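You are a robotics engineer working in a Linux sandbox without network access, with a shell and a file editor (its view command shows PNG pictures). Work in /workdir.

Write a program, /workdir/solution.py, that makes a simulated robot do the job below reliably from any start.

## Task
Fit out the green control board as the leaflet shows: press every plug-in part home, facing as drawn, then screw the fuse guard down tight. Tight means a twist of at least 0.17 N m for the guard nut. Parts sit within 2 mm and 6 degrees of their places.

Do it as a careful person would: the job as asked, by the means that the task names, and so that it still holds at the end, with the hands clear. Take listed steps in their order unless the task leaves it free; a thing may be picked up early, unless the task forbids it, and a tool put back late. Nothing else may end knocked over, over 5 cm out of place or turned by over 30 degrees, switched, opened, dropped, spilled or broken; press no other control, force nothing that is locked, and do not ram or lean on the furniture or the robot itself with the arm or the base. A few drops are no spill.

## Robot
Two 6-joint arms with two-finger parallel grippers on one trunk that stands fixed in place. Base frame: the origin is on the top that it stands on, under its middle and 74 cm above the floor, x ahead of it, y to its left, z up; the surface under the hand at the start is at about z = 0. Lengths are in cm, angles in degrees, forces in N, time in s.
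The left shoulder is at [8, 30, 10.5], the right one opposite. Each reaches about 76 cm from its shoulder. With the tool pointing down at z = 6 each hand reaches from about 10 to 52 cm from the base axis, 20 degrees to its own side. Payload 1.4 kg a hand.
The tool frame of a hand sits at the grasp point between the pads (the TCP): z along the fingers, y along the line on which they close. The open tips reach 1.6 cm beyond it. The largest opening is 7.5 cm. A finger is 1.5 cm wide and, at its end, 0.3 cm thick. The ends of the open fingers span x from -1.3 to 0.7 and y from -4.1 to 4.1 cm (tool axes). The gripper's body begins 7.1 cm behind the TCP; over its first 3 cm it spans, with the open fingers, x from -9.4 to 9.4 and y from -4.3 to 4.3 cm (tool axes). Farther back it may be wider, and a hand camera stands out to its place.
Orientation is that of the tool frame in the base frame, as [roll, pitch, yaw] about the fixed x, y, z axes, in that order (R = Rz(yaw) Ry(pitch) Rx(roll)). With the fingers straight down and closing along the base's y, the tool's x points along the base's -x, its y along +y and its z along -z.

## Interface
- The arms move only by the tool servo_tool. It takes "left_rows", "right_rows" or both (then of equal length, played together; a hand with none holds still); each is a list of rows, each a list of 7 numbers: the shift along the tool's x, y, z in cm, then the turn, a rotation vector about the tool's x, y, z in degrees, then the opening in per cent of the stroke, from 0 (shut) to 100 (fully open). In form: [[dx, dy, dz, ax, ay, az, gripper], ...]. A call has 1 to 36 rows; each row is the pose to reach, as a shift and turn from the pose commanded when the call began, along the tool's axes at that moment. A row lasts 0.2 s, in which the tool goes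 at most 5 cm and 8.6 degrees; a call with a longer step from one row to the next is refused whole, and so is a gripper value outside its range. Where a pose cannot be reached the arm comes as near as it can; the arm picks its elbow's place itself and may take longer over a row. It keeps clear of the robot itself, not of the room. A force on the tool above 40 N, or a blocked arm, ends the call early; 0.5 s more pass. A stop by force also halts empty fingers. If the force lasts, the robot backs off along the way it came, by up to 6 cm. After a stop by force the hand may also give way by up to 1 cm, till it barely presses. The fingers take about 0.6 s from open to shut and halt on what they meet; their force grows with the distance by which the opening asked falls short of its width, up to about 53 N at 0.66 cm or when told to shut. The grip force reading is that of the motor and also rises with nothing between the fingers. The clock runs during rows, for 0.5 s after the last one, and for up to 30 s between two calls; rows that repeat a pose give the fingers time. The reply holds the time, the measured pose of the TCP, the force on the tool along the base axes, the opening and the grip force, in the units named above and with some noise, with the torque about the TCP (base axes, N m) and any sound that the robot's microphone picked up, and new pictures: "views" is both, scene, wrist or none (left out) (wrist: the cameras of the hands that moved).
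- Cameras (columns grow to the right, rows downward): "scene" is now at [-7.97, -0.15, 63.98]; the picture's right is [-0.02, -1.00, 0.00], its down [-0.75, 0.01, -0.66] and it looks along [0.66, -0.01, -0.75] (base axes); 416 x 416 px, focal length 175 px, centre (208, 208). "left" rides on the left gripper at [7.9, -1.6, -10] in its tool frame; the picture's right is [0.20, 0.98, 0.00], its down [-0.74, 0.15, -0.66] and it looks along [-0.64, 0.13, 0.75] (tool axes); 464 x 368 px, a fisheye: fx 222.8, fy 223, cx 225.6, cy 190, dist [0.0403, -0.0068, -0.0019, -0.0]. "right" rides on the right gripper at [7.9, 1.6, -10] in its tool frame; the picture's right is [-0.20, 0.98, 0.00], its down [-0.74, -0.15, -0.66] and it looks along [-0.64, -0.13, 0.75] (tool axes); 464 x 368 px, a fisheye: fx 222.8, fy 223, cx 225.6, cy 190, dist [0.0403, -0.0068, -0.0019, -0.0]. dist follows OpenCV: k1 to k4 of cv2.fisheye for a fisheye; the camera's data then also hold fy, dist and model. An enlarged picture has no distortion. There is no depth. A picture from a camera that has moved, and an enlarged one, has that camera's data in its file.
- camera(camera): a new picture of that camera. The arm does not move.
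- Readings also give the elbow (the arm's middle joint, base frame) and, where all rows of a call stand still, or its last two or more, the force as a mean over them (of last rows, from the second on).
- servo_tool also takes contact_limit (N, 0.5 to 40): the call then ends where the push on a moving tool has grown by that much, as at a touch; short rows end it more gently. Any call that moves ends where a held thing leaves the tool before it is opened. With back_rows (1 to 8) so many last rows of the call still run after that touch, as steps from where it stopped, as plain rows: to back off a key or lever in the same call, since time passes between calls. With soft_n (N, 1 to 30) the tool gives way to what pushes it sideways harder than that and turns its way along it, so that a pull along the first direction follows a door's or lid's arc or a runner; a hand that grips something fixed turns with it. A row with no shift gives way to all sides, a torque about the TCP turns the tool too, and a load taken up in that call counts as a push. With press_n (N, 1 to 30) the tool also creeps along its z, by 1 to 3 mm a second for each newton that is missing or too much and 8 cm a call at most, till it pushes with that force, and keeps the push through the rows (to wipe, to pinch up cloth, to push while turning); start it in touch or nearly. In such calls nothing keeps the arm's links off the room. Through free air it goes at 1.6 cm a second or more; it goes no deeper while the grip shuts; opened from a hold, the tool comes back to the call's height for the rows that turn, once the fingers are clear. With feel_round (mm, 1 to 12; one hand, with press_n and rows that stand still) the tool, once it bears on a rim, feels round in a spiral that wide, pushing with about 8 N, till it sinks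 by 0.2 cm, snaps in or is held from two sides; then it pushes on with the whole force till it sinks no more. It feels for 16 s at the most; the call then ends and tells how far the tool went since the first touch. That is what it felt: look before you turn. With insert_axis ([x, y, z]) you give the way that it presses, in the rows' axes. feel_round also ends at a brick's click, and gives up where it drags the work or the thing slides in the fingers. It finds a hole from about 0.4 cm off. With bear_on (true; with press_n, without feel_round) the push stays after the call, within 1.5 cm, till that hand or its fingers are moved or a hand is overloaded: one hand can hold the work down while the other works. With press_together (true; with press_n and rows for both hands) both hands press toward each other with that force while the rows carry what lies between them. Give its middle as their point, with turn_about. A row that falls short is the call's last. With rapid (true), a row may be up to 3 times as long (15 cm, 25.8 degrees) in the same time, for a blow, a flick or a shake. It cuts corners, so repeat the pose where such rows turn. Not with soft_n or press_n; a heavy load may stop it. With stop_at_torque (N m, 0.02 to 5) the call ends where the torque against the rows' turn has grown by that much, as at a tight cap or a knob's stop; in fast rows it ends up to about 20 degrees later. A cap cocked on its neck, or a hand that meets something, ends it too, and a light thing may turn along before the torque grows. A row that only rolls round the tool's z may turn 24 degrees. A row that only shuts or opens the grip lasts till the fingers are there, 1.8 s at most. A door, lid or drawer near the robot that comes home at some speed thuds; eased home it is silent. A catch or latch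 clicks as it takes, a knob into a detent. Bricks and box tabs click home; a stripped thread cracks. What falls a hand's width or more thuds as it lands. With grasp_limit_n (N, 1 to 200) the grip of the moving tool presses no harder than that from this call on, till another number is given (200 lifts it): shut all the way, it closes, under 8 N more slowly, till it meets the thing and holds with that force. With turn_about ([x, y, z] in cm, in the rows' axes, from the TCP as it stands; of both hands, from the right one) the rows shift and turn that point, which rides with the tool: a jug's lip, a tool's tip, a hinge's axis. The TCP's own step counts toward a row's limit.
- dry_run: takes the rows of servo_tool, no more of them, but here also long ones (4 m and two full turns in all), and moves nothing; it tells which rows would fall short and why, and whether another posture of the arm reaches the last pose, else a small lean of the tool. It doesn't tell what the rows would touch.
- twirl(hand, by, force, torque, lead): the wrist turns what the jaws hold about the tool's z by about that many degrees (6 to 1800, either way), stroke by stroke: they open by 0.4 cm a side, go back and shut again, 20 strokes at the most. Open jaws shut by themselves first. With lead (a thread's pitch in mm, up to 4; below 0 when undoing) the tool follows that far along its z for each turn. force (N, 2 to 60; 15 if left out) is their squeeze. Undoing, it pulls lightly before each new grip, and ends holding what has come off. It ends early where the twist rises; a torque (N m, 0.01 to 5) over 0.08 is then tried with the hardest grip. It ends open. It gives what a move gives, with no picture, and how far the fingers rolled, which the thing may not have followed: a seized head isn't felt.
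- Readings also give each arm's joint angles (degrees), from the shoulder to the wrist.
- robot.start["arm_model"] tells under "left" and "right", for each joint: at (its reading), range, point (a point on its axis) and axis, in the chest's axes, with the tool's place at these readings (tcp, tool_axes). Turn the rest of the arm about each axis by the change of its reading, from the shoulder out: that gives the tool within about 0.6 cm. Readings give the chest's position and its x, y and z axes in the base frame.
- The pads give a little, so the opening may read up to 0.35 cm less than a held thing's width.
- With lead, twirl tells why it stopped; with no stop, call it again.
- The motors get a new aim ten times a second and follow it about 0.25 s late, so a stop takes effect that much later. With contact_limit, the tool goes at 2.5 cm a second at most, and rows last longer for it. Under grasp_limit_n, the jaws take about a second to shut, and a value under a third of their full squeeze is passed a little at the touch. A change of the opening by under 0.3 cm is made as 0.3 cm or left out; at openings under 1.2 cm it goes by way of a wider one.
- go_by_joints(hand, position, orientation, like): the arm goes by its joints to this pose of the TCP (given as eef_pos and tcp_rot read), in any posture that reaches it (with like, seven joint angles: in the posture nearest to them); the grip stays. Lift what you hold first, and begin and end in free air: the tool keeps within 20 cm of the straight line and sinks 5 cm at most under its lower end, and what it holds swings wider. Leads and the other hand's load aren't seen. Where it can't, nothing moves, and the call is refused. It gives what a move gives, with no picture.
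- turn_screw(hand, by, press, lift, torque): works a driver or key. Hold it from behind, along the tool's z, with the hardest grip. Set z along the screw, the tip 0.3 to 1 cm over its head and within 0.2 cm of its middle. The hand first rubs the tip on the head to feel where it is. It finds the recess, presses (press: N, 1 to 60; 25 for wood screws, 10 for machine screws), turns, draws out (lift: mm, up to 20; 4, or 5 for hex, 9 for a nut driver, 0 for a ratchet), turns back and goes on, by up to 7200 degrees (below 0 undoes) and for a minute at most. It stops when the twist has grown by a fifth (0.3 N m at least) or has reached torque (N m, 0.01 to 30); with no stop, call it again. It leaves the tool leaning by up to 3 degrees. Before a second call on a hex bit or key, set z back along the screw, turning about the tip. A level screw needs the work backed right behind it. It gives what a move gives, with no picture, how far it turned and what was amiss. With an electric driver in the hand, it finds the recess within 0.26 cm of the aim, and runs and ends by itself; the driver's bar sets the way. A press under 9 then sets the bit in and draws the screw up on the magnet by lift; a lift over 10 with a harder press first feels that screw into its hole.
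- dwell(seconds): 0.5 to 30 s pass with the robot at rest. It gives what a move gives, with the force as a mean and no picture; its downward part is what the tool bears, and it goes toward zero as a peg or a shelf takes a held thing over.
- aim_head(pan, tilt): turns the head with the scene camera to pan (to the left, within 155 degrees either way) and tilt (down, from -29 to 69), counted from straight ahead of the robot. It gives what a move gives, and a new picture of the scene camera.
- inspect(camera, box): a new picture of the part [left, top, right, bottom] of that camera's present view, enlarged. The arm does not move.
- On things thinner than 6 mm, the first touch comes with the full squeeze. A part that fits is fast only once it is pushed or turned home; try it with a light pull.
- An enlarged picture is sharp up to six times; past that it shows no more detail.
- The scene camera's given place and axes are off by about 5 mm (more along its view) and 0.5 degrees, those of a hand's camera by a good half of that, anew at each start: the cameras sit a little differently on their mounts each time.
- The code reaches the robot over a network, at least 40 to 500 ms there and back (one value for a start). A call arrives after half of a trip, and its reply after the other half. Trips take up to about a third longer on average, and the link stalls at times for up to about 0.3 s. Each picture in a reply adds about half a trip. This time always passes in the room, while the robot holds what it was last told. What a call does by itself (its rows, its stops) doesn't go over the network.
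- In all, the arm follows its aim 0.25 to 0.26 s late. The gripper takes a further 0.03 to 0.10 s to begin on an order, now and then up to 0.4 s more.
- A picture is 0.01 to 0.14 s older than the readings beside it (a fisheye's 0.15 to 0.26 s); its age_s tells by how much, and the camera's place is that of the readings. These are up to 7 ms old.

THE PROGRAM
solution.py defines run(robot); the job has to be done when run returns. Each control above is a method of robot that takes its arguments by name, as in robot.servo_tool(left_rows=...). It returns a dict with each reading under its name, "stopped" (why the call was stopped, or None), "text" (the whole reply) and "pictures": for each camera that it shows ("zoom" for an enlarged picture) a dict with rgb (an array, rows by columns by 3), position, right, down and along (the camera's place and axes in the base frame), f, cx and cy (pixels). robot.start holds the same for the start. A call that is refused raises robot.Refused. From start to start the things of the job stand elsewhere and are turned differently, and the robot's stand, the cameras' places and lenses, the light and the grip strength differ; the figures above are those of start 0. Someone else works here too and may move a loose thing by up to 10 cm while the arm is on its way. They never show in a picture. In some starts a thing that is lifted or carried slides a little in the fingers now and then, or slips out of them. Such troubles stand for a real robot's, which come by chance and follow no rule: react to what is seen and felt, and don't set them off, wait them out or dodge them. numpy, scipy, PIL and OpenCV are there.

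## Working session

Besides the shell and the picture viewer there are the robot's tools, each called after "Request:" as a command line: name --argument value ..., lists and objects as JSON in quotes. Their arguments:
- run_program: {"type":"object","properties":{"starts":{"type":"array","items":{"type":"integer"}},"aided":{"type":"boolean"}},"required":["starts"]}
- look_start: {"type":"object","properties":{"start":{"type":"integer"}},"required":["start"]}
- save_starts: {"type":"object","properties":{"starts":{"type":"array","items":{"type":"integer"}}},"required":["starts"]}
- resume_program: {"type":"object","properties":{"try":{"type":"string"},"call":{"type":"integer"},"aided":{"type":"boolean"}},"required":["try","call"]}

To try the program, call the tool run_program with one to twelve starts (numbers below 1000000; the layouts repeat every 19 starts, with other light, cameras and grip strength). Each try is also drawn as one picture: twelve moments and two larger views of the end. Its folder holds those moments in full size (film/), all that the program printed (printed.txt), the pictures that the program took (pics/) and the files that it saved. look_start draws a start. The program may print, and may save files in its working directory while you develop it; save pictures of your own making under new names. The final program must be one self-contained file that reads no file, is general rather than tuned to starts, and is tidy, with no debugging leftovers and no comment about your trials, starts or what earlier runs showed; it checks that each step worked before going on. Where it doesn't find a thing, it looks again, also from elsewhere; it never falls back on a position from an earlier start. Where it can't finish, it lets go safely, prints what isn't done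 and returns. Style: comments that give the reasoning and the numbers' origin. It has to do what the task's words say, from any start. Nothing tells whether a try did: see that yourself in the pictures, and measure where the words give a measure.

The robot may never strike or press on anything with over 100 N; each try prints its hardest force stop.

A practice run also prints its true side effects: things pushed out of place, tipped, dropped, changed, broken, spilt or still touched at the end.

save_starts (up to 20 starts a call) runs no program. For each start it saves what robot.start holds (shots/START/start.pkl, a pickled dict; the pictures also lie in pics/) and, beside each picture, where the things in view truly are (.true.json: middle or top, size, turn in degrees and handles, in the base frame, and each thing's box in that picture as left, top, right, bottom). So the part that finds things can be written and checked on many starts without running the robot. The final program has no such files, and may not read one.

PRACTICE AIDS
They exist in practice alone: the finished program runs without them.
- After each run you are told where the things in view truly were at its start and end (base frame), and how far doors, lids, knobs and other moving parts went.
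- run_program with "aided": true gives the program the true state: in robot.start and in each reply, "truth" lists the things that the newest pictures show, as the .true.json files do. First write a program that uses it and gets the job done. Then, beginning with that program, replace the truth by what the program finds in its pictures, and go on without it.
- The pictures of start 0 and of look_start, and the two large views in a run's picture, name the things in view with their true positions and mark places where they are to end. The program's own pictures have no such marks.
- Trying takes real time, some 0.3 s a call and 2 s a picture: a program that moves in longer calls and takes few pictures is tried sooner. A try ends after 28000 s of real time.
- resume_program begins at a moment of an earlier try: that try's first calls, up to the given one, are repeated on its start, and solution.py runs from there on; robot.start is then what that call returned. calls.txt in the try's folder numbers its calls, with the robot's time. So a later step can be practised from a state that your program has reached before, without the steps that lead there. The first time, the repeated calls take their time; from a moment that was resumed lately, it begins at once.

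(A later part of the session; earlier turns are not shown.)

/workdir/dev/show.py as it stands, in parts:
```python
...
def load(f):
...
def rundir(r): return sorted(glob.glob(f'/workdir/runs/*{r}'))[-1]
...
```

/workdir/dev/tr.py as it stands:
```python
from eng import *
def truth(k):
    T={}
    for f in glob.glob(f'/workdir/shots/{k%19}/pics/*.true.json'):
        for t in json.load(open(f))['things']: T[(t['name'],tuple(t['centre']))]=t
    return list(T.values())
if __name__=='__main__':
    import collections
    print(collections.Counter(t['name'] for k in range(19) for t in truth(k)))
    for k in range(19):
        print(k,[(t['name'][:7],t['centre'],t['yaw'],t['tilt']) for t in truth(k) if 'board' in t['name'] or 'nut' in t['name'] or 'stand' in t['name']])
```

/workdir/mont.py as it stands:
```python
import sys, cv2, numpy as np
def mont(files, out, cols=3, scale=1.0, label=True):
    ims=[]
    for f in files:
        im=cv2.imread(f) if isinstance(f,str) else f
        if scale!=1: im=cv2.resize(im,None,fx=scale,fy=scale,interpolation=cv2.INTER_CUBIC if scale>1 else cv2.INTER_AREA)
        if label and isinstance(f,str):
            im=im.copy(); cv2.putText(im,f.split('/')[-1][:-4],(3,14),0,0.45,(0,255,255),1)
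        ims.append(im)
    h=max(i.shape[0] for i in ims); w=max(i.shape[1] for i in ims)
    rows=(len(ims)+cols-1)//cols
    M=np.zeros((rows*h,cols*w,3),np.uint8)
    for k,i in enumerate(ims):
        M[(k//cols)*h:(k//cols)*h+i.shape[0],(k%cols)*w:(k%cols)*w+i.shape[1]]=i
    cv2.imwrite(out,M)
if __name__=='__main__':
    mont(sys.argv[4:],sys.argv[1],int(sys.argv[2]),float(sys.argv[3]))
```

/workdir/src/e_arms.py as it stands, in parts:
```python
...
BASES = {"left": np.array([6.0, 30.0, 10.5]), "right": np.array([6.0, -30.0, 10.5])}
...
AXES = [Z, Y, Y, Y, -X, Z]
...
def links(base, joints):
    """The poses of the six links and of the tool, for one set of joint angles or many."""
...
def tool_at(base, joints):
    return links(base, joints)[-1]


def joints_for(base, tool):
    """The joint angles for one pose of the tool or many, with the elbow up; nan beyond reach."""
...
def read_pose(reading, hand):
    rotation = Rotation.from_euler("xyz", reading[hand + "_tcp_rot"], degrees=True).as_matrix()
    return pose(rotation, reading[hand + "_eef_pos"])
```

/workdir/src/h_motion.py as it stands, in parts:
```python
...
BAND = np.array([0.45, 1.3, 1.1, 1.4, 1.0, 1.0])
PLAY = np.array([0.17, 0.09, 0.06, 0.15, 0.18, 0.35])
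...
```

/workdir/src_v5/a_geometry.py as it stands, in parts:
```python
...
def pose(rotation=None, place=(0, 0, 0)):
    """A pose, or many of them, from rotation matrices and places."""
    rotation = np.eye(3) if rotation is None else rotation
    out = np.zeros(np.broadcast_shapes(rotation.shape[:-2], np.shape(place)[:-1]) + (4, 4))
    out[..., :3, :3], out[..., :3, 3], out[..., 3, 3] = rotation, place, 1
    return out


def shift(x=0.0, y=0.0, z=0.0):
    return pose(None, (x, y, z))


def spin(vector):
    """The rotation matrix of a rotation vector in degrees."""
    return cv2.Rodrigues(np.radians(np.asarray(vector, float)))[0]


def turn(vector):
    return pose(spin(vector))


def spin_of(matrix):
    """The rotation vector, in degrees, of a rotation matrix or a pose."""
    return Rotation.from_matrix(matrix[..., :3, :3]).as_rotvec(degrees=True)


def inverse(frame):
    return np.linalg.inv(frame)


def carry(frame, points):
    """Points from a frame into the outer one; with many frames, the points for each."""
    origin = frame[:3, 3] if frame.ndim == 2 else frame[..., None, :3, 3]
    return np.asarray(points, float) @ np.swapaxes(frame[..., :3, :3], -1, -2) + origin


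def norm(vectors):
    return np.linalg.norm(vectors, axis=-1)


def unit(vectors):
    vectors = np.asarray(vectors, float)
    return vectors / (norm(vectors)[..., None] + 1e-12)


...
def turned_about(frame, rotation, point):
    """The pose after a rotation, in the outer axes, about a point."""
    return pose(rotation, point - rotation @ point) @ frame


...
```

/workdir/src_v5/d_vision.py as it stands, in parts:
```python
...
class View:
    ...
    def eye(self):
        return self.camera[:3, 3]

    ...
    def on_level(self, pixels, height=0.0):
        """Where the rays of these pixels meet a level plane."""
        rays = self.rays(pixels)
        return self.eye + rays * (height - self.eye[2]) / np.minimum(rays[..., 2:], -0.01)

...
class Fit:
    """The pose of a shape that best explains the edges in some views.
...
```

View /workdir/tmp/a.png

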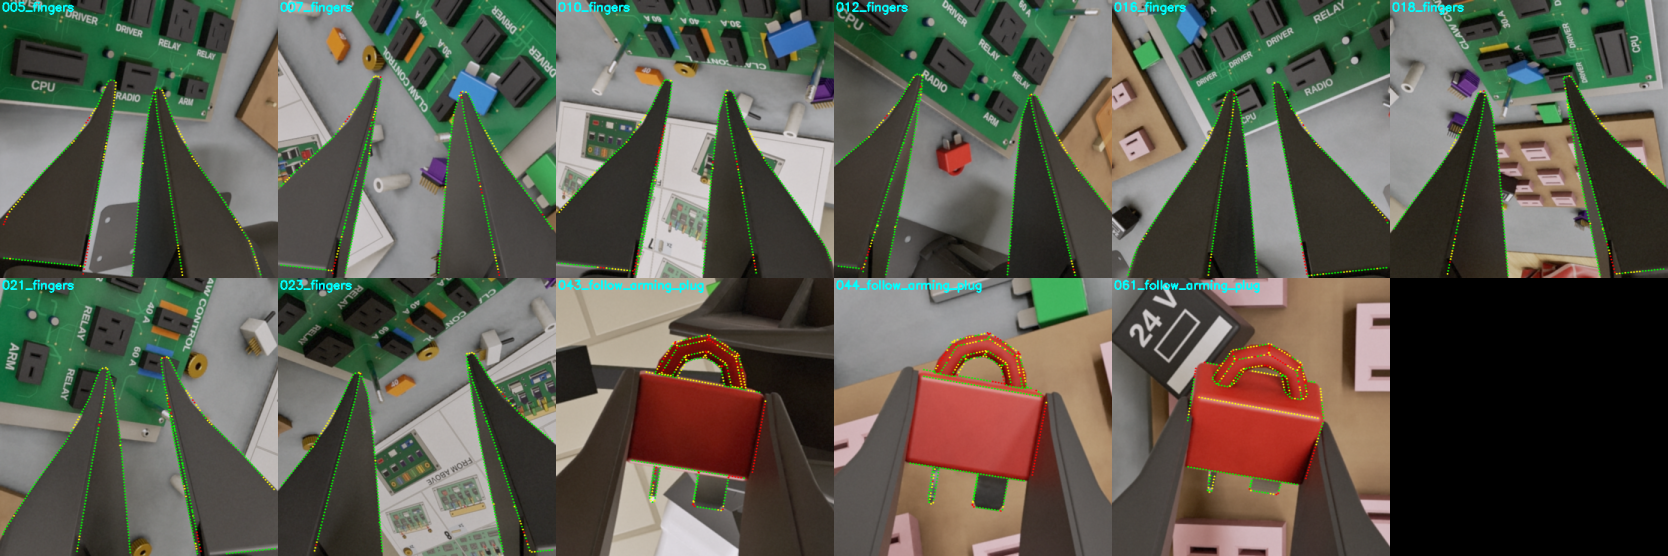

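```bash
cd /workdir && W=150 ./L 018_start21 | awk '/STEP radio/{f=1} f' | grep -E 'STEP|TROUBLE|chain|arrived|shut|take |STOPPED|run ' | head -48; W=330 ./L 018_start22 | grep -A8 'meet the other' | head -12; cd dev; python show.py 018_start24 106-109 114 117 x0.6
```

```text
 366 c218 STEP radio 0
 373 c225 chain 6.33 right w 3.4 dip 1.6 z [ 0.  -0.9  0.5] left w 2.2 dip 1.6 z [ 0.5  0.  -0.9]
 380 c229 take [ 0.11 -0.16  0.13] [0.24 3.29]
 383 c230 run right 0.0 aside 0.22 short -0.05 ang 0.53
 383 c231 take [ 0.02  0.08 -0.06] [0.11 0.44]
 386 c232 run right 2.5 aside 0.30 short 0.04 ang 0.72
 388 c233 arrived [0.33 0.25 0.19] 1.12 [ 1.8 -0.3 -0.2]
 388 c233 TROUBLE the fingers don't get round the radio
 388 c233 STEP radio 1
 394 c236 KEY right hand out of reach, approached as far as the arm can row 8 (row 8: the arm can't take that pose from this posture; short by 1.0 cm 
 394 c236 TROUBLE the right arm stopped: right hand out of reach, approached as far as the arm can
 394 c236 STEP radio 2
 422 c254 chain 6.77 right w 3.4 dip 1.6 z [ 0.  -1.   0.3] left w 2.2 dip 1.6 z [ 0.5  0.  -0.9]
 426 c256 take [-0.27 -0.32  0.08] [0.43 2.01]
 428 c257 run right 0.0 aside 0.32 short 0.01 ang 0.26
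 430 c258 run right 0.0 aside 0.34 short -0.03 ang 0.48
 432 c259 run right 0.0 aside 0.30 short 0.11 ang 0.37
 432 c260 take [0.16 0.17 0.07] [0.25 0.73]
 436 c261 run right 2.5 aside 0.47 short 0.06 ang 0.76
 438 c262 arrived [0.32 0.13 0.16] 0.77 [0.4 0.3 0.5]
 438 c262 TROUBLE the fingers don't get round the radio
 446 c277 STEP processor 0
 471 c284 chain 2.77 right w 2.2 dip 1.3 z [-0.3  0.  -1. ]
 481 c288 take [0.64 0.12 1.06] [1.25 2.01]
 493 c296 chain 2.80 right w 2.2 dip 1.3 z [-0.3  0.  -1. ]
 502 c299 take [0.92 0.72 0.7 ] [ 1.36 39.09]
 519 c308 chain 2.10 right w 2.2 dip 1.3 z [-0.3  0.  -1. ]
 527 c311 take [ 0.74 -0.39  0.82] [1.17 1.78]
 544 c321 chain 2.79 right w 2.2 dip 1.3 z [-0.3  0.  -1. ]
 550 c322 KEY left hand out of reach, approached as far as the arm can row 11 (row 11: the arm can't take that pose from this posture; short by 1.5 cm
 550 c322 TROUBLE the left arm stopped: left hand out of reach, approached as far as the arm can
 550 c322 STEP processor 1
 578 c340 chain 2.80 right w 2.2 dip 1.3 z [-0.3  0.  -1. ]
 587 c343 take [0.92 0.08 0.83] [1.24 2.62]
 600 c352 chain 2.80 right w 2.2 dip 1.3 z [-0.3  0.  -1. ]
 608 c355 take [0.87 0.26 0.86] [1.25 2.26]
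 622 c364 chain 2.80 right w 2.2 dip 1.3 z [-0.3  0.  -1. ]
 632 c369 take [0.75 0.25 0.68] [1.04 1.57]
 649 c379 chain 2.79 right w 2.2 dip 1.3 z [-0.3  0.  -1. ]
 658 c382 take [0.86 0.22 0.84] [1.22 1.26]
 671 c391 chain 2.80 right w 2.2 dip 1.3 z [-0.3  0.  -1. ]
 679 c394 take [0.85 0.14 0.88] [1.23 0.57]
 695 c402 chain 2.80 right w 2.2 dip 1.3 z [-0.3  0.  -1. ]
 705 c406 take [0.65 0.2  0.92] [1.14 1.94]
 719 c415 chain 2.79 right w 2.2 dip 1.3 z [-0.3  0.  -1. ]
 728 c419 take [0.84 0.1  0.91] [1.24 0.94]
 730 c420 TROUBLE the processor doesn't come to lie well in a hand
 730 c420 STEP processor 2
```

View /workdir/tmp/a.png

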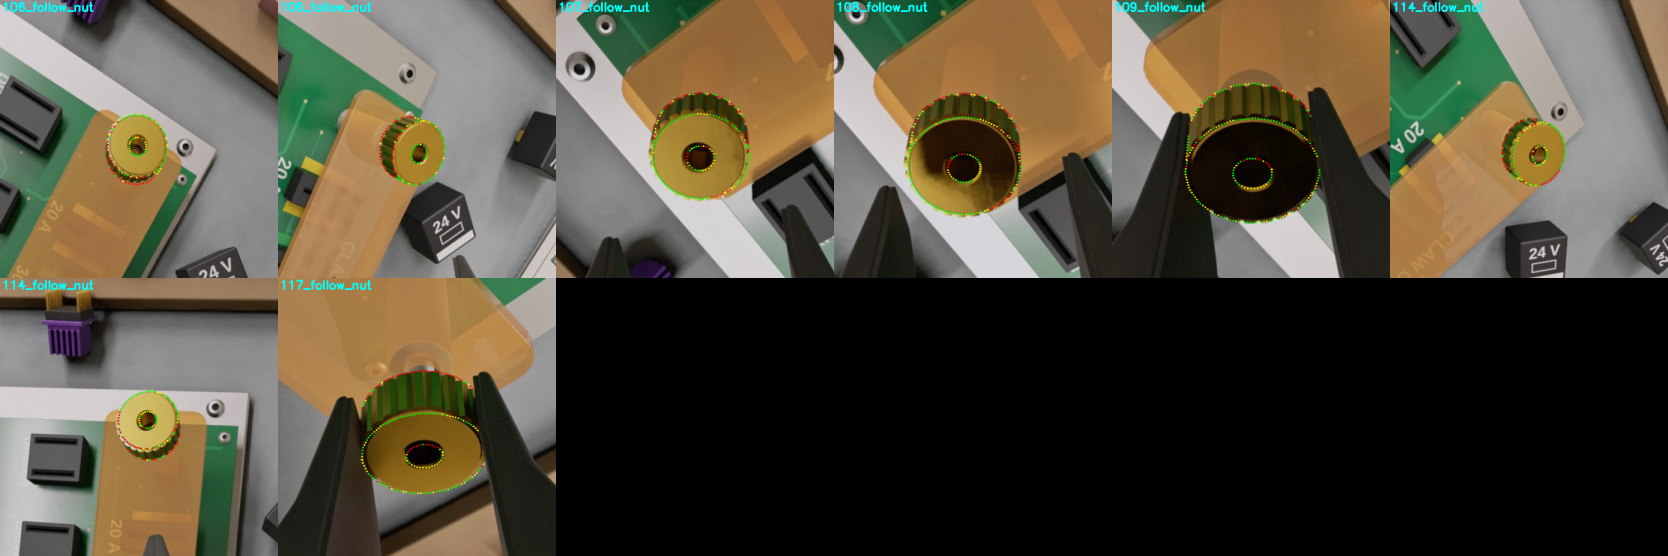

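```bash
cd /workdir && W=200 ./L 018_start21 | awk '/c322 STEP processor 1/{f=1} f' | head -24; cd dev; python - <<'E'
from show import *
from tr import truth
print([ (t['name'],t.get('centre'),t.get('tilt')) for t in truth(2) if 'proc' in t['name'] or 'radio' in t['name']])
for f in sorted(glob.glob(rundir('018_start21')+'/d/*follow_proc*'))[:8]:
    d=load(f); print(os.path.basename(f),carry(d['frame'],d['shape'].middle),[ (v.picture['hand'],v.eye.round(1)) for v in d['views']],d['frame'][:3,2])
E
ids=$(ls ../runs/018_start21/d | grep follow_proc | sed -n '1,6p' | cut -c1-4); python show.py 018_start21 $ids x0.7
```

```text
 550 c322 STEP processor 1
 550 c322 go left 1 [  0. -40.  85.  10.   0.   0.]
 553 c335   #100 head sup 0.80
 553 c335 rack 0.87 [31.13  7.98 -0.37]
 553 c335 tray 0.67 [ 22.69 -48.67  -0.55]
 553 c335   #101 survey
 553 c335 survey board [ 26.9 -18.2   3. ] arming plug [ 21.4 -25.8   3.4] rack [30.9  7.9  1. ] tray [ 22.4 -48.2   1.2] guard [ 25.6 -49.3   2.5] radio [ 42.5 -18.4   1.3] relay [14.4 13.   1.6] nut
 553 c335 go left 1 [-62.51 -17.93 113.7   85.68   0.15  40.89]
 572 c337 go left 2 [-41.76 -11.76 105.86  92.55   6.44 -46.73]
 578 c340   #102 examine processor sup 0.88 merit 10.66
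 578 c340   #103 rack sup 0.69
 578 c340   #104 neighbour relay sup 0.65 merit 5.13
 578 c340 rest relay 0.05 -0.05
 578 c340 facings processor 10.61 2.61 narrow 0.86 10.61 wide 0.87 10.61
 578 c340   #105 follow processor sup 0.86 merit 10.61
 578 c340 rest processor -0.07 0.07
 578 c340 chain 2.80 right w 2.2 dip 1.3 z [-0.3  0.  -1. ]
 578 c340 plan processor left 0.2 2.0 right 0.4 0.6
 578 c340 go left 1 [  0. -40.  85.  10.   0.   0.]
 584 c341 astray left [ 3.29 -0.56 -0.66 -1.1  -2.42 -0.49]
 584 c341 go right 1 [ 76.84  45.53  38.84  80.97   6.74 -10.71]
 587 c343 facings processor 6.03 -1.82 narrow 0.13 -4.57 wide 0.15 -3.95
 587 c343 again 0.13 -4.57 0.86 8.44
 587 c343   #106 follow processor sup 0.86 merit 8.44
[('processor module', [16.5, 19.3, 1.1], 0), ('radio module', [42.7, -18.7, 1.1], 90)]
0085_follow_processor.pkl [16.499 19.621  1.132] [('left', array([17.5, 22.2, 20.8])), ('left', array([24.7, 32.5, 15.6]))] [0.011 0.013 1.   ]
0086_follow_processor.pkl [17.143 19.745  2.212] [('right', array([14.5,  7.5, 16. ]))] [ 0.029 -0.016  0.999]
0090_follow_processor.pkl [16.245 19.66   1.14 ] [('left', array([14.7, 18.6, 21.2])), ('left', array([ 7.1, 10.4, 16. ]))] [ 0.047 -0.016  0.999]
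0091_follow_processor.pkl [17.166 20.382  1.882] [('right', array([15.4,  6.9, 14.9]))] [ 0.283 -0.579  0.765]
0094_follow_processor.pkl [16.455 19.607  1.222] [('left', array([18. , 22.8, 20.7])), ('left', array([ 9.5, 16. , 20. ]))] [ 0.069 -0.008  0.998]
0095_follow_processor.pkl [17.192 19.217  2.001] [('right', array([15.6,  7.4, 15.3]))] [ 0.038 -0.012  0.999]
0098_follow_processor.pkl [16.363 19.608  1.14 ] [('left', array([14.5, 18. , 20.7])), ('left', array([19.9, 28.7, 19.3]))] [ 0.03  -0.003  1.   ]
0105_follow_processor.pkl [16.409 19.687  1.254] [('left', array([16.8, 25.4, 20.3])), ('left', array([10.3, 14.5, 21.6]))] [ 0.064 -0.013  0.998]
```

View /workdir/tmp/a.png

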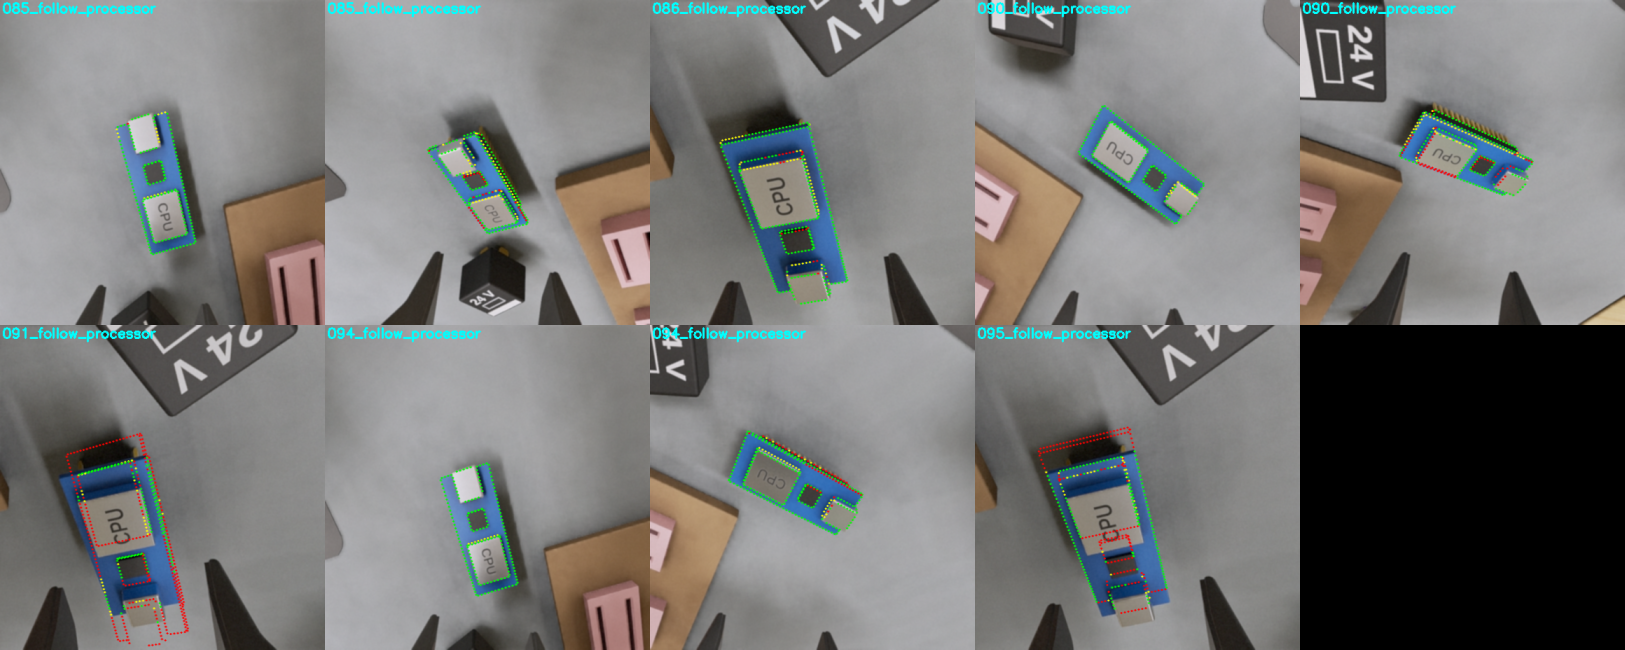

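```bash
cd /workdir/dev && cat c7.py | head -70; cat tr.py; ls ../runs/017_start0/d | wc -l; ls ../runs | grep -E '^01[3-8]' | tr '\n' ' '
```

```text
from c5 import *
CZ.update({'fuse':.645,'driver':.5,'relay':.84,'arming plug':.9,'radio':1.06,'processor':.3,'standoff':1.7,'nut':.75})
def solve(k,FLEX,fsd,psd,res_mean,use_truth=0,pm=PLAY,rsd=.12):
    D=prep(k); B0=D[0]['frame']; B0=pose(spin(np.degrees(np.arctan2(B0[1,0],B0[0,0]))*Z),[*B0[:2,3],0]); st=pickle.load(open(f'/workdir/shots/{k}/start.pkl','rb'))
    sd=np.r_[[.6,.8,.9,2,2,2.5],[.3]*6,np.array(fsd)+1e-4,np.array(psd)+1e-4,[rsd]*3]
    G={h:[o for o in D if o['h']==h] for h in BASES}; S={h:{f:np.array([o[f] for o in G[h]]) for f in('q','tau','lag','seen','frame','pivot','W')} for h in BASES}
    for h in BASES:
        s=S[h]; s['kind']=np.array([o['tag'][0] for o in G[h]]); s['tr']=np.array([o['truth']['centre'] if o['truth'] else [0,0,0] for o in G[h]]); s['q0']=joints_for(h,read_pose(st,h))
        s['ty']=np.array([TYPES.index('fuse' if 'fuse' in o['name'] else o['name']) if o['truth'] else 0 for o in G[h]])
    def res(x,raw=False):
        B=shift(x[0],x[1],0)@B0@turn(x[2]*Z); R=[];E={}
        for i,h in enumerate(BASES):
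            p=x[3+27*i:][:27]; s=S[h]; T=tool_at(h,s['q']+p[:6]+(FLEX+p[12:18])*s['tau']-(pm+p[18:24])*s['lag'])
            T=shift(*(res_mean+p[24:27]+tool_at(h,s['q0'])[:3,3]-tool_at(h,s['q0']+p[:6])[:3,3]))@T
            C=T@G[h][0]['given']@pose(spin(p[9:12]),p[6:9]); seen=s['seen']; c=s['kind']=='c'; pt=s['kind']=='p'
            err=s['frame']@inverse(np.where(c[:,None,None],B,T))@C@seen@inverse(s['frame'])
            e=np.c_[np.einsum('nij,nj->ni',err[:,:3,:3],s['pivot'])+err[:,:3,3]-s['pivot'],spin_of(err)]
            F=C@seen; z=np.array(list(CZ.values()))[s['ty']]; d=F[:,:3,3]+F[:,:3,2]*z[:,None]-s['tr']; ray=unit(s['tr']-C[:,:3,3]); al=(d*ray).sum(1)
            R+= [np.einsum('nij,nj->ni',s['W'],e)[~pt].ravel(),((d-.8*ray*al[:,None])/.08)[pt].ravel()*use_truth]
            E[h]=dict(part=d[pt],lat=(d-ray*al[:,None])[pt],al=al[pt])
        if raw: return E
        return np.r_[np.concatenate(R),x/np.r_[3,3,3,sd,sd]]
    x,c=gn(res,np.zeros(3+54),it=4); E=res(x,True); return x,c,E
def ev(name,*a,**k):
    out=[solve(s,*a,**k) for s in(0,2,5,12)]
    print(name,'cost',[round(o[1]) for o in out],'lat',np.round([np.median(norm(o[2][h]['lat'])) for o in out for h in BASES],2),'mean',np.mean([o[2][h]['part'].mean(0) for o in out for h in BASES],0).round(2))
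    return np.array([o[0][3:].reshape(2,27) for o in out]).reshape(-1,27)
z=np.zeros(6); F=np.array([0,.04,.09,.25,.2,0]); PS=[.1,.1,.1,.15,.15,.3]
ev('comp',z,z,z,np.array([.08,0,-.33])); ev('flex',F,z,z,np.zeros(3)); ev('flex+play',F,z,PS,np.zeros(3)); ev('flexfit+play',F,F/2,PS,np.zeros(3))
P=ev('truth',F,F,PS,np.zeros(3),use_truth=1); print(P.round(2)[:,12:]); print(P.mean(0).round(2),P.std(0).round(2),sep='\n')
from eng import *
def truth(k):
    T={}
    for f in glob.glob(f'/workdir/shots/{k%19}/pics/*.true.json'):
        for t in json.load(open(f))['things']: T[(t['name'],tuple(t['centre']))]=t
    return list(T.values())
if __name__=='__main__':
    import collections
    print(collections.Counter(t['name'] for k in range(19) for t in truth(k)))
    for k in range(19):
        print(k,[(t['name'][:7],t['centre'],t['yaw'],t['tilt']) for t in truth(k) if 'board' in t['name'] or 'nut' in t['name'] or 'stand' in t['name']])
0
013_start0 013_start8 014_start0 014_start12 014_start2 014_start5 015_start0 015_start12 015_start2 015_start8 016_start0 016_start12 016_start2 016_start8 017_start0 017_start19 017_start38 017_start57 018_start21 018_start22 018_start24 018_start27 ls: cannot access '../runs/017_start0/d': No such file or directory
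```

```bash
cd /workdir/dev && cat c5.py | head -50; python c7.py 2>&1 | head -24 | cut -c1-200
```

```text
from show import *
def torque(h,q):
    L=links(h,q); P=[(L[1][:3,3]+L[2][:3,3])/2,(L[2][:3,3]+L[3][:3,3])/2,L[3][:3,3],L[4][:3,3],carry(L[6],[-3.5,0,-9])]; M=[1.4,1.0,.4,.4,.7]; first=[1,2,3,4,5]
    return np.array([sum(m*9.81/100*np.cross(p-L[j][:3,3],-Z)@(L[j][:3,:3]@AXES[j]) for p,m,f in zip(P,M,first) if f>=j) for j in range(6)])
def gn(f,x,blocks=None,it=7):
    for _ in range(it):
        r=f(x); J=np.array([(f(x+1e-3*e)-r)/1e-3 for e in np.eye(len(x))]).T; w=1/np.sqrt(1+(r/2.5)**2)
        x=x-np.linalg.solve(J.T*w@J,J.T@(w*r))
    r=f(x); return x,(2.5**2*(np.sqrt(1+(r/2.5)**2)-1)).sum()

A=pickle.load(open('../tmp/c4_0.pkl','rb'))+pickle.load(open('../tmp/c4_5.pkl','rb'))
# where truth's centre lies in my part frames (z only, guessed from the resting heights)
CZ={'fuse':1.055,'driver':.45,'relay':.84,'arming plug':.9,'radio':.75,'processor':.3,'standoff':1.7,'nut':.75}
SZ=dict(off=[2]*6,mount=[.3]*6,tau=[.3]*6,base=[1]*3,tilt=[1]*2,hand=[1]*3,htilt=[2]*2,gain=[1]*6,play=[.15]*6)
def prep(k):
    D=[o for o in A if o['k']==k and o['support']>.55 and (o['truth'] is None or norm(o['pivot']-o['truth']['centre'])<3)]
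    for o in D:
        o['q']=joints_for(o['h'],o['nominal']@inverse(o['given'])); o['tau']=torque(o['h'],o['q']); o['W']=np.linalg.inv(np.linalg.cholesky(4*o['cov']+np.diag([.04]*3+[.12]*3)**2))
        o['lag']=np.clip((o['aim']-o['q'])/(.85*BAND),-1,1)
    return D
TYPES=list(CZ)
def solve(k,use,show=False,cz=None):
    D=prep(k); B0=D[0]['frame']; B0=pose(spin(np.degrees(np.arctan2(B0[1,0],B0[0,0]))*Z),[*B0[:2,3],0])
    names=['off','mount']+[u for u in use if u in SZ]; sd=np.concatenate([SZ[n] for n in names]); ix=np.cumsum([0]+[len(SZ[n]) for n in names])
    def un(p): return {**{n:np.zeros(len(v)) for n,v in SZ.items()},**{n:p[ix[i]:ix[i+1]] for i,n in enumerate(names)}}
    G={h:[o for o in D if o['h']==h] for h in BASES}; S={h:{f:np.array([o[f] for o in G[h]]) for f in('q','tau','lag','seen','frame','pivot','W')} for h in BASES}
    for h in BASES:
        s=S[h]; s['kind']=np.array([o['tag'][0] for o in G[h]]); s['tr']=np.array([o['truth']['centre'] if o['truth'] else [0,0,0] for o in G[h]])
        s['ty']=np.array([TYPES.index('fuse' if 'fuse' in o['name'] else o['name']) if o['truth'] else 0 for o in G[h]])
    def res(x,raw=False):
        B=shift(x[0],x[1],x[3]*('z' in use))@B0@turn(x[2]*Z); R=[];E={}; P={h:un(x[13+len(sd)*i:][:len(sd)]) for i,h in enumerate(BASES)}
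        for h in BASES:
            p=P[h]; s=S[h]; T=tool_at(h,s['q']+p['off']+p['tau']*s['tau']+p['gain']*s['q']/100-(PLAY+p['play'])*s['lag'])@pose(spin([*p['htilt'],0]),p['hand'])
            T=shift(*p['base'])@turned_about(np.eye(4),spin([*p['tilt'],0]),BASES[h])@T
            C=T@G[h][0]['given']@pose(spin(p['mount'][3:]),p['mount'][:3]); seen=s['seen'].copy(); c=s['kind']=='c'; pt=s['kind']=='p'
            if 'scale' in use: seen[c,:3,3]*=1+x[4]/100
            err=s['frame']@inverse(np.where(c[:,None,None],B,T))@C@seen@inverse(s['frame'])
            e=np.c_[np.einsum('nij,nj->ni',err[:,:3,:3],s['pivot'])+err[:,:3,3]-s['pivot'],spin_of(err)]
            F=C@seen; z=(np.array(list(CZ.values()))+x[5:13])[s['ty']]; d=F[:,:3,3]+F[:,:3,2]*z[:,None]-s['tr']; ray=unit(s['tr']-C[:,:3,3]); al=(d*ray).sum(1)
            R+= [np.einsum('nij,nj->ni',s['W'],e)[~pt].ravel(),((d-.8*ray*al[:,None])/.08)[pt].ravel()*('truth' in use)]
            E[h]=dict(board=e[c],part=d[pt],lat=(d-ray*al[:,None])[pt],al=al[pt],dT=T[:,:3,3]-tool_at(h,s['q'])[:,:3,3])
        if raw: return E,P
        return np.r_[np.concatenate(R),x/np.r_[3,3,3,1,2,[.3]*8,sd,sd]]
    x,c=gn(res,np.zeros(13+2*len(sd)),it=6); E,P=res(x,True)
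    print(k,use,'cost %.0f'%c,'B',x[3:5].round(2),*[f"| {h[0]} part {E[h]['part'].mean(0).round(2)} lat {np.median(norm(E[h]['lat'])):.2f} al {np.median(E[h]['al']):.2f} brot {E[h]['board'][:,3:].mean(0).round(1)}" for h in BASES])
    if show:
        for h in BASES: print('      ',h,*[f'{n} {P[h][n].round(2)}' for n in names],'dT',E[h]['dT'].mean(0).round(1))
    return x
if __name__=='__main__':
  for k in(0,2,5,12):
Traceback (most recent call last):
  File "/workdir/dev/c7.py", line 29, in <module>
    ev('comp',z,z,z,np.array([.08,0,-.33])); ev('flex',F,z,z,np.zeros(3)); ev('flex+play',F,z,PS,np.zeros(3)); ev('flexfit+play',F,F/2,PS,np.zeros(3))
    ~~^^^^^^^^^^^^^^^^^^^^^^^^^^^^^^^^^^^^^
  File "/workdir/dev/c7.py", line 25, in ev
    out=[solve(s,*a,**k) for s in(0,2,5,12)]
         ~~~~~^^^^^^^^^^
  File "/workdir/dev/c7.py", line 4, in solve
    D=prep(k); B0=D[0]['frame']; B0=pose(spin(np.degrees(np.arctan2(B0[1,0],B0[0,0]))*Z),[*B0[:2,3],0]); st=pickle.load(open(f'/workdir/shots/{k}/start.pkl','rb'))
  File "/workdir/dev/c5.py", line 18, in prep
    o['q']=joints_for(o['h'],o['nominal']@inverse(o['given'])); o['tau']=torque(o['h'],o['q']); o['W']=np.linalg.inv(np.linalg.cholesky(4*o['cov']+np.diag([.04]*3+[.12]*3)**2))
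           ~~~~~~~~~~^^^^^^^^^^^^^^^^^^^^^^^^^^^^^^^^^^^^^^^^^
  File "/workdir/src/e_arms.py", line 38, in joints_for
    wrist = tool[..., :3, 3] - tool[..., :3, :3] @ TOOL - base
            ~~~~~~~~~~~~~~~~~~~~~~~~~~~~~~~~~~~~~~~~~~~~^~~~~~
numpy._core._exceptions._UFuncNoLoopError: ufunc 'subtract' did not contain a loop with signature matching types (dtype('float64'), dtype('<U4')) -> None
```

```bash
cd /workdir/dev && cat > k1.py <<'E'
# dataset of sightings for the arm error model
from show import *
from tr import truth
NAMES={'fuse guard':None,'driver module':'driver','cube relay':'relay','processor module':'processor','radio module':'radio','arming plug':'arming plug','guard nut':'nut','white standoff':'standoff',**{f'{c} fuse':f'{c} fuse' for c in('yellow','green','orange','blue')}}
CZ={'fuse':.645,'driver':.5,'relay':.84,'arming plug':.9,'radio':1.06,'processor':.3,'standoff':1.7,'nut':.75}
def build(D):
    k=int(D.split('start')[1]); T=[(NAMES.get(t['name']),np.array(t['centre'])) for t in truth(k)]; out=[]
    for f in sorted(glob.glob(D+'/d/*')):
        tag=os.path.basename(f)[5:-4]
        if not tag.startswith(('calibration','fingers','seat.','follow')) and tag!='seat': continue
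        d=load(f)
        if d['support']<.5: continue
        for v,fr in zip(d['views'],d['frames']):
            p=v.picture
            if 'aim' not in p: continue
            o=dict(h=p['hand'],aim=p['aim'],q=p['read'],given=p['given'],id=os.path.basename(f)[:4],force=p['force'])
            if tag.startswith('follow'):
                mid=carry(fr,d['shape'].middle); c=[t for n,t in T if n==d['name'] and norm(t-mid)<2]
                if not c or norm(mid-p['tool'][:3,3])<2.2 and abs(p['width']-0)>0 and norm(carry(inverse(p['tool']),mid)[2])<1.9 : continue
                fit=Fit([v],d['shape'],fr,d['others'],.2,(1,1,1,3,3,3))
                if fit.support<.6: continue
                o.update(kind='p',truth=c[0],local=carry(inverse(v.camera)@fit.frame,CZ['fuse' if 'fuse' in d['name'] else d['name']]*Z),name=d['name'])
            else:
                piv=p['tool'][:3,3] if tag=='fingers' else v.on_level(v.size/2,2.)
                fit=Fit([v],d['shape'],fr,d['others'],.3,(2,2,2,5,5,5) if tag!='fingers' else (.4,)*3+(.6,)*3,pivot=piv)
                o.update(kind=tag[0],seen=inverse(v.camera)@fit.frame,frame=fit.frame,pivot=fit.pivot,W=np.linalg.inv(np.linalg.cholesky(4*fit.covariance+np.diag([.04]*3+[.12]*3)**2)))
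            out.append(o)
    pickle.dump(out,open('/workdir/tmp/k1_%s.pkl'%os.path.basename(D),'wb')); print(D,len(out),''.join(o['kind'] for o in out),flush=True)
if __name__=='__main__':
    for a in sys.argv[1:]: build(rundir(a))
E
(python k1.py 018_start21 018_start22 016_start0 016_start2 015_start0 015_start2 & python k1.py 018_start24 018_start27 016_start8 016_start12 015_start8 015_start12; wait) 2>&1 | tail -14; head -c 600 ../runs/018_start21/rec.pkl >/dev/null; ls ../shots | tr '\n' ' '
```

```text
/workdir/runs/018_start24 48 ccfcfccfcfcccfcfccfcfcssppppssssssssppssssssssss
/workdir/runs/018_start21 73 ccfcfccfcfcccfcfccfcfcppppppppssppppppppppppppppppppppppppppppppppppppppp
/workdir/runs/018_start27 40 ccfcfccfcfcccfcfccfcfcppppssppppssppppss
/workdir/runs/018_start22 53 ccfcfccfcfcccfcfccfcfcppppssppppssssssssppppppppsssss
/workdir/runs/016_start8 29 ccfcfccfcfcccfcfccfcfcppppsss
/workdir/runs/016_start0 25 ccfcfccfcfcccfcfcfcfcppss
/workdir/runs/016_start12 25 ccfcfccfcfcccfcfccfcfcsss
/workdir/runs/016_start2 29 ccfcfccfcfcccfcfccfcfcppppsss
/workdir/runs/015_start8 26 ccfcfccfcfcccfcfccfcfcpppp
/workdir/runs/015_start12 28 ccfcfccfcfcccfcfccfcfcpppppp
/workdir/runs/015_start0 54 ccfcfccfcfcccfcfccfcfcpppppppppppppppppppppppppppppppp
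/workdir/runs/015_start2 24 ccfcfccfcfcccfcfccfcfcpp
0 1 10 11 12 13 14 15 16 17 18 2 3 4 5 6 7 8 9 
```

Request:
save_starts --starts '[21,22,24,27]'

```text
shots/21: start.pkl, pics/000_scene.true.json, pics/000_right.true.json, pics/000_left.true.json
shots/22: start.pkl, pics/000_scene.true.json, pics/000_right.true.json, pics/000_left.true.json
shots/24: start.pkl, pics/000_scene.true.json, pics/000_right.true.json, pics/000_left.true.json
shots/27: start.pkl, pics/000_scene.true.json, pics/000_right.true.json, pics/000_left.true.json
```

```bash
cd /workdir/dev && cat > k2.py <<'E'
from eng import *
from k1 import CZ
def torque(q):
    L=links(np.zeros(3),q); P=[(L[1][...,:3,3]+L[2][...,:3,3])/2,(L[2][...,:3,3]+L[3][...,:3,3])/2,L[3][...,:3,3],L[4][...,:3,3],carry(L[6],[[-3.5,0,-9]])[...,0,:]]; M=[1.4,1.0,.4,.4,.7]; first=[1,2,3,4,5]
    return np.stack([sum(m*9.81/100*(np.cross(p-L[j][...,:3,3],-Z)*(L[j][...,:3,:3]@AXES[j])).sum(-1) for p,m,f in zip(P,M,first) if f>=j) for j in range(6)],-1)
def data():
    S={}
    for f in sorted(glob.glob('/workdir/tmp/k1_*.pkl')): S.setdefault(int(f.split('start')[1][:-4]),[]).extend(pickle.load(open(f,'rb')))
    for o in pickle.load(open('../tmp/c4_0.pkl','rb'))+pickle.load(open('../tmp/c4_5.pkl','rb')):
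        if o['support']<.55 or o['truth'] is not None and norm(o['pivot']-o['truth']['centre'])>3: continue
        n=dict(h=o['h'],aim=o['aim'],given=o['given'],q=joints_for(BASES[o['h']],o['nominal']@inverse(o['given'])),kind=o['tag'][0])
        if n['kind']=='p': n.update(truth=np.array(o['truth']['centre']),local=carry(o['seen'],CZ['fuse' if 'fuse' in o['name'] else o['name']]*Z))
        elif o['k']!=5: continue
        else: n.update(seen=o['seen'],frame=o['frame'],pivot=o['pivot'],W=np.linalg.inv(np.linalg.cholesky(4*o['cov']+np.diag([.04]*3+[.12]*3)**2)))
        S.setdefault(o['k'],[]).append(n)
    return S
S=data(); ST={k:pickle.load(open(f'/workdir/shots/{k}/start.pkl','rb')) for k in S}
BASE=dict(off=[.6,.8,.9,2,2,2.5],play=[.1,.1,.1,.15,.15,.3],mount=[.3]*6,place=[.12]*3)
def solve(k,SD,MEAN={},use='cfsp',it=4):
    D=S[k]; B0=next(o['frame'] for o in D if o['kind']=='c'); B0=pose(spin(np.degrees(np.arctan2(B0[1,0],B0[0,0]))*Z),[*B0[:2,3],0])
    names=list(SD); sd=np.concatenate([SD[n] for n in names])+1e-5; ix=np.cumsum([0]+[len(SD[n]) for n in names]); G={}
    for h in BASES:
        g=G[h]={}
        for nm,L in(('b',[o for o in D if o['h']==h and o['kind']!='p']),('p',[o for o in D if o['h']==h and o['kind']=='p'])):
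            if L: s=g[nm]={f:np.array([o[f] for o in L]) for f in L[0] if all(f in o for o in L)}; s['tau']=torque(s['q']); s['pull']=np.clip((s['aim']-s['q'])/(.85*BAND),-1,1); s['lag']=s['aim']-s['q']
        g['q0']=joints_for(BASES[h],read_pose(ST[k],h)); g['tau0']=torque(g['q0'])
    def un(p):
        P={n:np.zeros(m) for n,m in dict(off=6,play=6,mount=6,place=3,flex=6,gplay=6,tilt=2,gain=6,scale=1,hand=6,wind=6).items()}
        for i,n in enumerate(names): P[n]=p[ix[i]:ix[i+1]]
        for n in MEAN: P[n]=P[n]+MEAN[n]
        return P
    def res(x,raw=False):
        B=shift(x[0],x[1],0)@B0@turn(x[2]*Z); R=[];E={}
        for i,h in enumerate(BASES):
            p=un(x[3+len(sd)*i:][:len(sd)]); g=G[h]; E[h]=dict(P=p)
            base=BASES[h]+p['place']+tool_at(BASES[h],g['q0'])[:3,3]-tool_at(BASES[h],g['q0']+p['off'])[:3,3]
            for nm in 'bp':
                if nm not in g: continue
                s=g[nm]; T=tool_at(base,s['q']+p['off']+p['flex']*s['tau']+p['gplay']*np.tanh(s['tau']/.15)-(PLAY+p['play'])*s['pull']+p['gain']*(s['q']-g['q0'])/100)
                T=turned_about(np.eye(4),spin([*p['tilt'],0]),np.array([40,BASES[h][1],12.]))@T@pose(spin(p['hand'][3:]),p['hand'][:3]); C=T@s['given'][0]@pose(spin(p['mount'][3:]),p['mount'][:3])
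                if nm=='b':
                    seen=s['seen'].copy(); c=s['kind']!='f'; seen[:,2,3]*=1+p['scale'][0]/100
                    err=s['frame']@inverse(np.where(c[:,None,None],B,T))@C@seen@inverse(s['frame'])
                    e=np.c_[carry(err,s['pivot'][:,None])[:,0]-s['pivot'],spin_of(err)]; m=np.array([a in use for a in s['kind']])
                    R.append((s['W']@e[...,None])[m].ravel()); E[h]['seat']=e[s['kind']=='s']
                else:
                    d=carry(C,(s['local']*[1,1,1+p['scale'][0]/100])[:,None])[:,0]-s['truth']; ray=unit(s['truth']-C[:,:3,3]); al=(d*ray).sum(1)
                    if 'p' in use: R.append(((d-.75*ray*al[:,None])/.1).ravel())
                    E[h].update(lat=norm(d-ray*al[:,None]),al=al,d=d,q=s['q'])
        if raw: return E
        return np.r_[np.concatenate(R),x/np.r_[3,3,3,sd,sd]]
    x=np.zeros(3+2*len(sd))
    for _ in range(it):
        r=res(x); J=np.array([(res(x+1e-3*e)-r)/1e-3 for e in np.eye(len(x))]).T; w=1/np.hypot(1,r/2.5); x=x-np.linalg.solve(J.T*w@J,J.T@(w*r))
    r=res(x); return (2.5**2*(np.hypot(1,r/2.5)-1)).sum(),res(x,True)
OLD=dict(place=np.array([.08,0,-.33]))
def ev(name,SD,MEAN=OLD,use='cfsp',show=()):
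    O={k:solve(k,{**BASE,**SD},MEAN,use) for k in S}
    lat=np.concatenate([e['lat'] for _,E in O.values() for e in E.values() if 'lat' in e]); seat=np.concatenate([e['seat'] for _,E in O.values() for e in E.values() if 'seat' in e])
    print(name.ljust(12),'cost',[round(c) for c,_ in O.values()],round(sum(c for c,_ in O.values())),'lat',np.percentile(lat,[50,90,98]).round(2),'seat',seat[:,:3].mean(0).round(2),seat[:,:3].std(0).round(2),flush=True)
    for n in show:
        A=np.array([e['P'][n] for _,E in O.values() for e in E.values()]); print('    ',n,'mean',A.mean(0).round(2),'sd',A.std(0).round(2))
    return O
if __name__=='__main__':
    print(list(S))
    ev('base',{},show=('off','place','play'))
    if sys.argv[1]=='a':
        ev('flex',dict(flex=[0,.1,.1,.5,.5,.5],place=[.4]*3),show=('flex','place'))
        ev('gplay',dict(gplay=[0,0,0,.3,.3,.3]),show=('gplay',))
        ev('place',dict(place=[.6]*3),show=('place',))
    else:
        ev('tilt',dict(tilt=[1,1]),show=('tilt',))
        ev('gain',dict(gain=[1]*6),show=('gain',))
        ev('scale',dict(scale=[1.5]),show=('scale',))
        ev('hand',dict(hand=[.3,.3,.3,1,1,1]),show=('hand',))
E
sleep 20; (python k2.py a > /tmp/a.txt 2>&1 & python k2.py b > /tmp/b.txt 2>&1; wait); cat /tmp/a.txt; tail -n +6 /tmp/b.txt
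```

```text
[0, 12, 2, 8, 21, 22, 24, 27, 5]
base         cost [232, 280, 336, 165, 175, 163, 171, 192, 239] 1953 lat [0.12 0.27 0.48] seat [-0.01  0.01  0.01] [0.05 0.14 0.08]
     off mean [ 0.03  0.32 -0.13  1.93 -0.19 -0.1 ] sd [0.52 0.39 0.55 1.57 1.37 2.51]
     place mean [ 0.08 -0.01 -0.26] sd [0.13 0.11 0.15]
     play mean [-0.02 -0.07  0.02 -0.03 -0.12 -0.26] sd [0.07 0.13 0.05 0.12 0.14 0.31]
flex         cost [210, 240, 303, 153, 104, 155, 133, 168, 199] 1665 lat [0.11 0.24 0.47] seat [-0.01  0.01 -0.01] [0.05 0.13 0.06]
     flex mean [ 0.    0.04  0.01  0.16 -0.35  0.02] sd [0.   0.05 0.04 0.25 0.51 0.09]
     place mean [ 0.04  0.   -0.12] sd [0.15 0.12 0.22]
gplay        cost [216, 267, 322, 159, 163, 162, 158, 179, 233] 1859 lat [0.11 0.25 0.46] seat [-0.01  0.01  0.01] [0.05 0.14 0.08]
     gplay mean [ 0.    0.   -0.    0.14 -0.07  0.04] sd [0.   0.   0.   0.09 0.15 0.19]
place        cost [228, 279, 331, 163, 169, 160, 166, 190, 234] 1919 lat [0.12 0.27 0.47] seat [-0.01  0.01  0.01] [0.05 0.14 0.08]
     place mean [ 0.08 -0.01 -0.26] sd [0.15 0.13 0.17]
tilt         cost [207, 221, 250, 128, 89, 148, 124, 145, 220] 1530 lat [0.1  0.22 0.39] seat [-0.    0.02  0.01] [0.05 0.13 0.05]
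     tilt mean [ 0.07 -0.94] sd [0.34 0.44]
gain         cost [206, 231, 286, 154, 105, 148, 118, 161, 196] 1605 lat [0.1  0.25 0.46] seat [-0.01  0.01 -0.01] [0.05 0.13 0.07]
     gain mean [ 0.07  0.47 -0.12 -0.28  0.5  -0.  ] sd [0.38 0.54 0.42 0.52 0.58 0.19]
scale        cost [223, 270, 334, 158, 175, 163, 169, 189, 237] 1919 lat [0.12 0.27 0.48] seat [-0.01  0.01  0.01] [0.05 0.14 0.08]
     scale mean [0.46] sd [0.52]
hand         cost [216, 259, 317, 142, 164, 156, 149, 163, 206] 1771 lat [0.12 0.27 0.5 ] seat [-0.01  0.01  0.  ] [0.05 0.14 0.08]
     hand mean [-0.07 -0.02  0.09 -0.04 -0.41 -0.06] sd [0.07 0.05 0.14 0.19 0.12 0.61]
```

```bash
cd /workdir/dev && cat > k3.py <<'E'
from k2 import *
T=dict(tilt=[1,1]); M=dict(OLD,tilt=np.array([0,-1.]))
if sys.argv[1]=='a':
    ev('tilt',dict(T,off=[1,1.5,1,2,2,2.5],place=[.3]*3),M,show=('tilt','off','place','play','mount'))
    ev('+flex',dict(T,flex=[0,.1,.1,.5,.5,.5],place=[.4]*3),M,show=('tilt','flex','place','off'))
    ev('+gplay',dict(T,gplay=[0,0,0,.3,.3,.3]),M,show=('gplay',))
else:
    ev('+gain',dict(T,gain=[1]*6),M,show=('gain',))
    ev('+hand',dict(T,hand=[.3,.3,.3,1,1,1]),M,show=('hand',))
    ev('+scale',dict(T,scale=[1.5]),M,show=('scale',))
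E
(python k3.py a > /tmp/a.txt 2>&1 & python k3.py b > /tmp/b.txt 2>&1; wait); cat /tmp/a.txt /tmp/b.txt
```

```text
tilt         cost [203, 213, 241, 125, 82, 141, 119, 140, 211] 1474 lat [0.1  0.22 0.39] seat [-0.    0.02  0.01] [0.05 0.13 0.05]
     tilt mean [ 0.09 -0.99] sd [0.37 0.46]
     off mean [ 0.11  0.74 -0.06  1.83 -0.22 -0.23] sd [0.45 0.59 0.56 1.54 1.34 2.55]
     place mean [-0.02 -0.02 -0.1 ] sd [0.12 0.13 0.11]
     play mean [-0.02 -0.05  0.02 -0.04 -0.08 -0.23] sd [0.06 0.12 0.05 0.12 0.13 0.3 ]
     mount mean [-0.02  0.08 -0.2  -0.18 -0.03 -0.03] sd [0.16 0.12 0.36 0.19 0.17 0.16]
+flex        cost [180, 198, 227, 116, 72, 136, 105, 126, 187] 1347 lat [0.09 0.19 0.36] seat [-0.    0.01 -0.  ] [0.05 0.13 0.04]
     tilt mean [ 0.13 -0.88] sd [0.29 0.38]
     flex mean [ 0.    0.04 -0.    0.16 -0.1   0.02] sd [0.   0.03 0.04 0.25 0.28 0.07]
     place mean [-0.05 -0.01  0.06] sd [0.12 0.12 0.15]
     off mean [ 0.09  0.2   0.04  1.83 -0.21 -0.25] sd [0.39 0.32 0.36 1.67 1.35 2.53]
+gplay       cost [189, 203, 234, 120, 80, 147, 120, 136, 212] 1440 lat [0.09 0.2  0.37] seat [-0.    0.01  0.01] [0.05 0.13 0.05]
     gplay mean [ 0.    0.   -0.    0.16  0.01  0.03] sd [0.   0.   0.   0.1  0.14 0.13]
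+gain        cost [183, 198, 218, 111, 72, 130, 101, 121, 186] 1320 lat [0.09 0.19 0.37] seat [-0.    0.02 -0.01] [0.05 0.13 0.05]
     gain mean [ 0.08  0.56 -0.03 -0.25  0.34 -0.04] sd [0.38 0.39 0.36 0.56 0.42 0.18]
+hand        cost [187, 198, 230, 108, 79, 140, 109, 120, 186] 1357 lat [0.1  0.22 0.4 ] seat [0.   0.02 0.  ] [0.05 0.13 0.05]
     hand mean [-0.08 -0.    0.05 -0.03 -0.44 -0.11] sd [0.06 0.05 0.13 0.12 0.13 0.54]
+scale       cost [196, 208, 246, 121, 87, 147, 120, 139, 219] 1483 lat [0.1  0.22 0.4 ] seat [-0.    0.01  0.01] [0.05 0.14 0.05]
     scale mean [0.54] sd [0.49]
```

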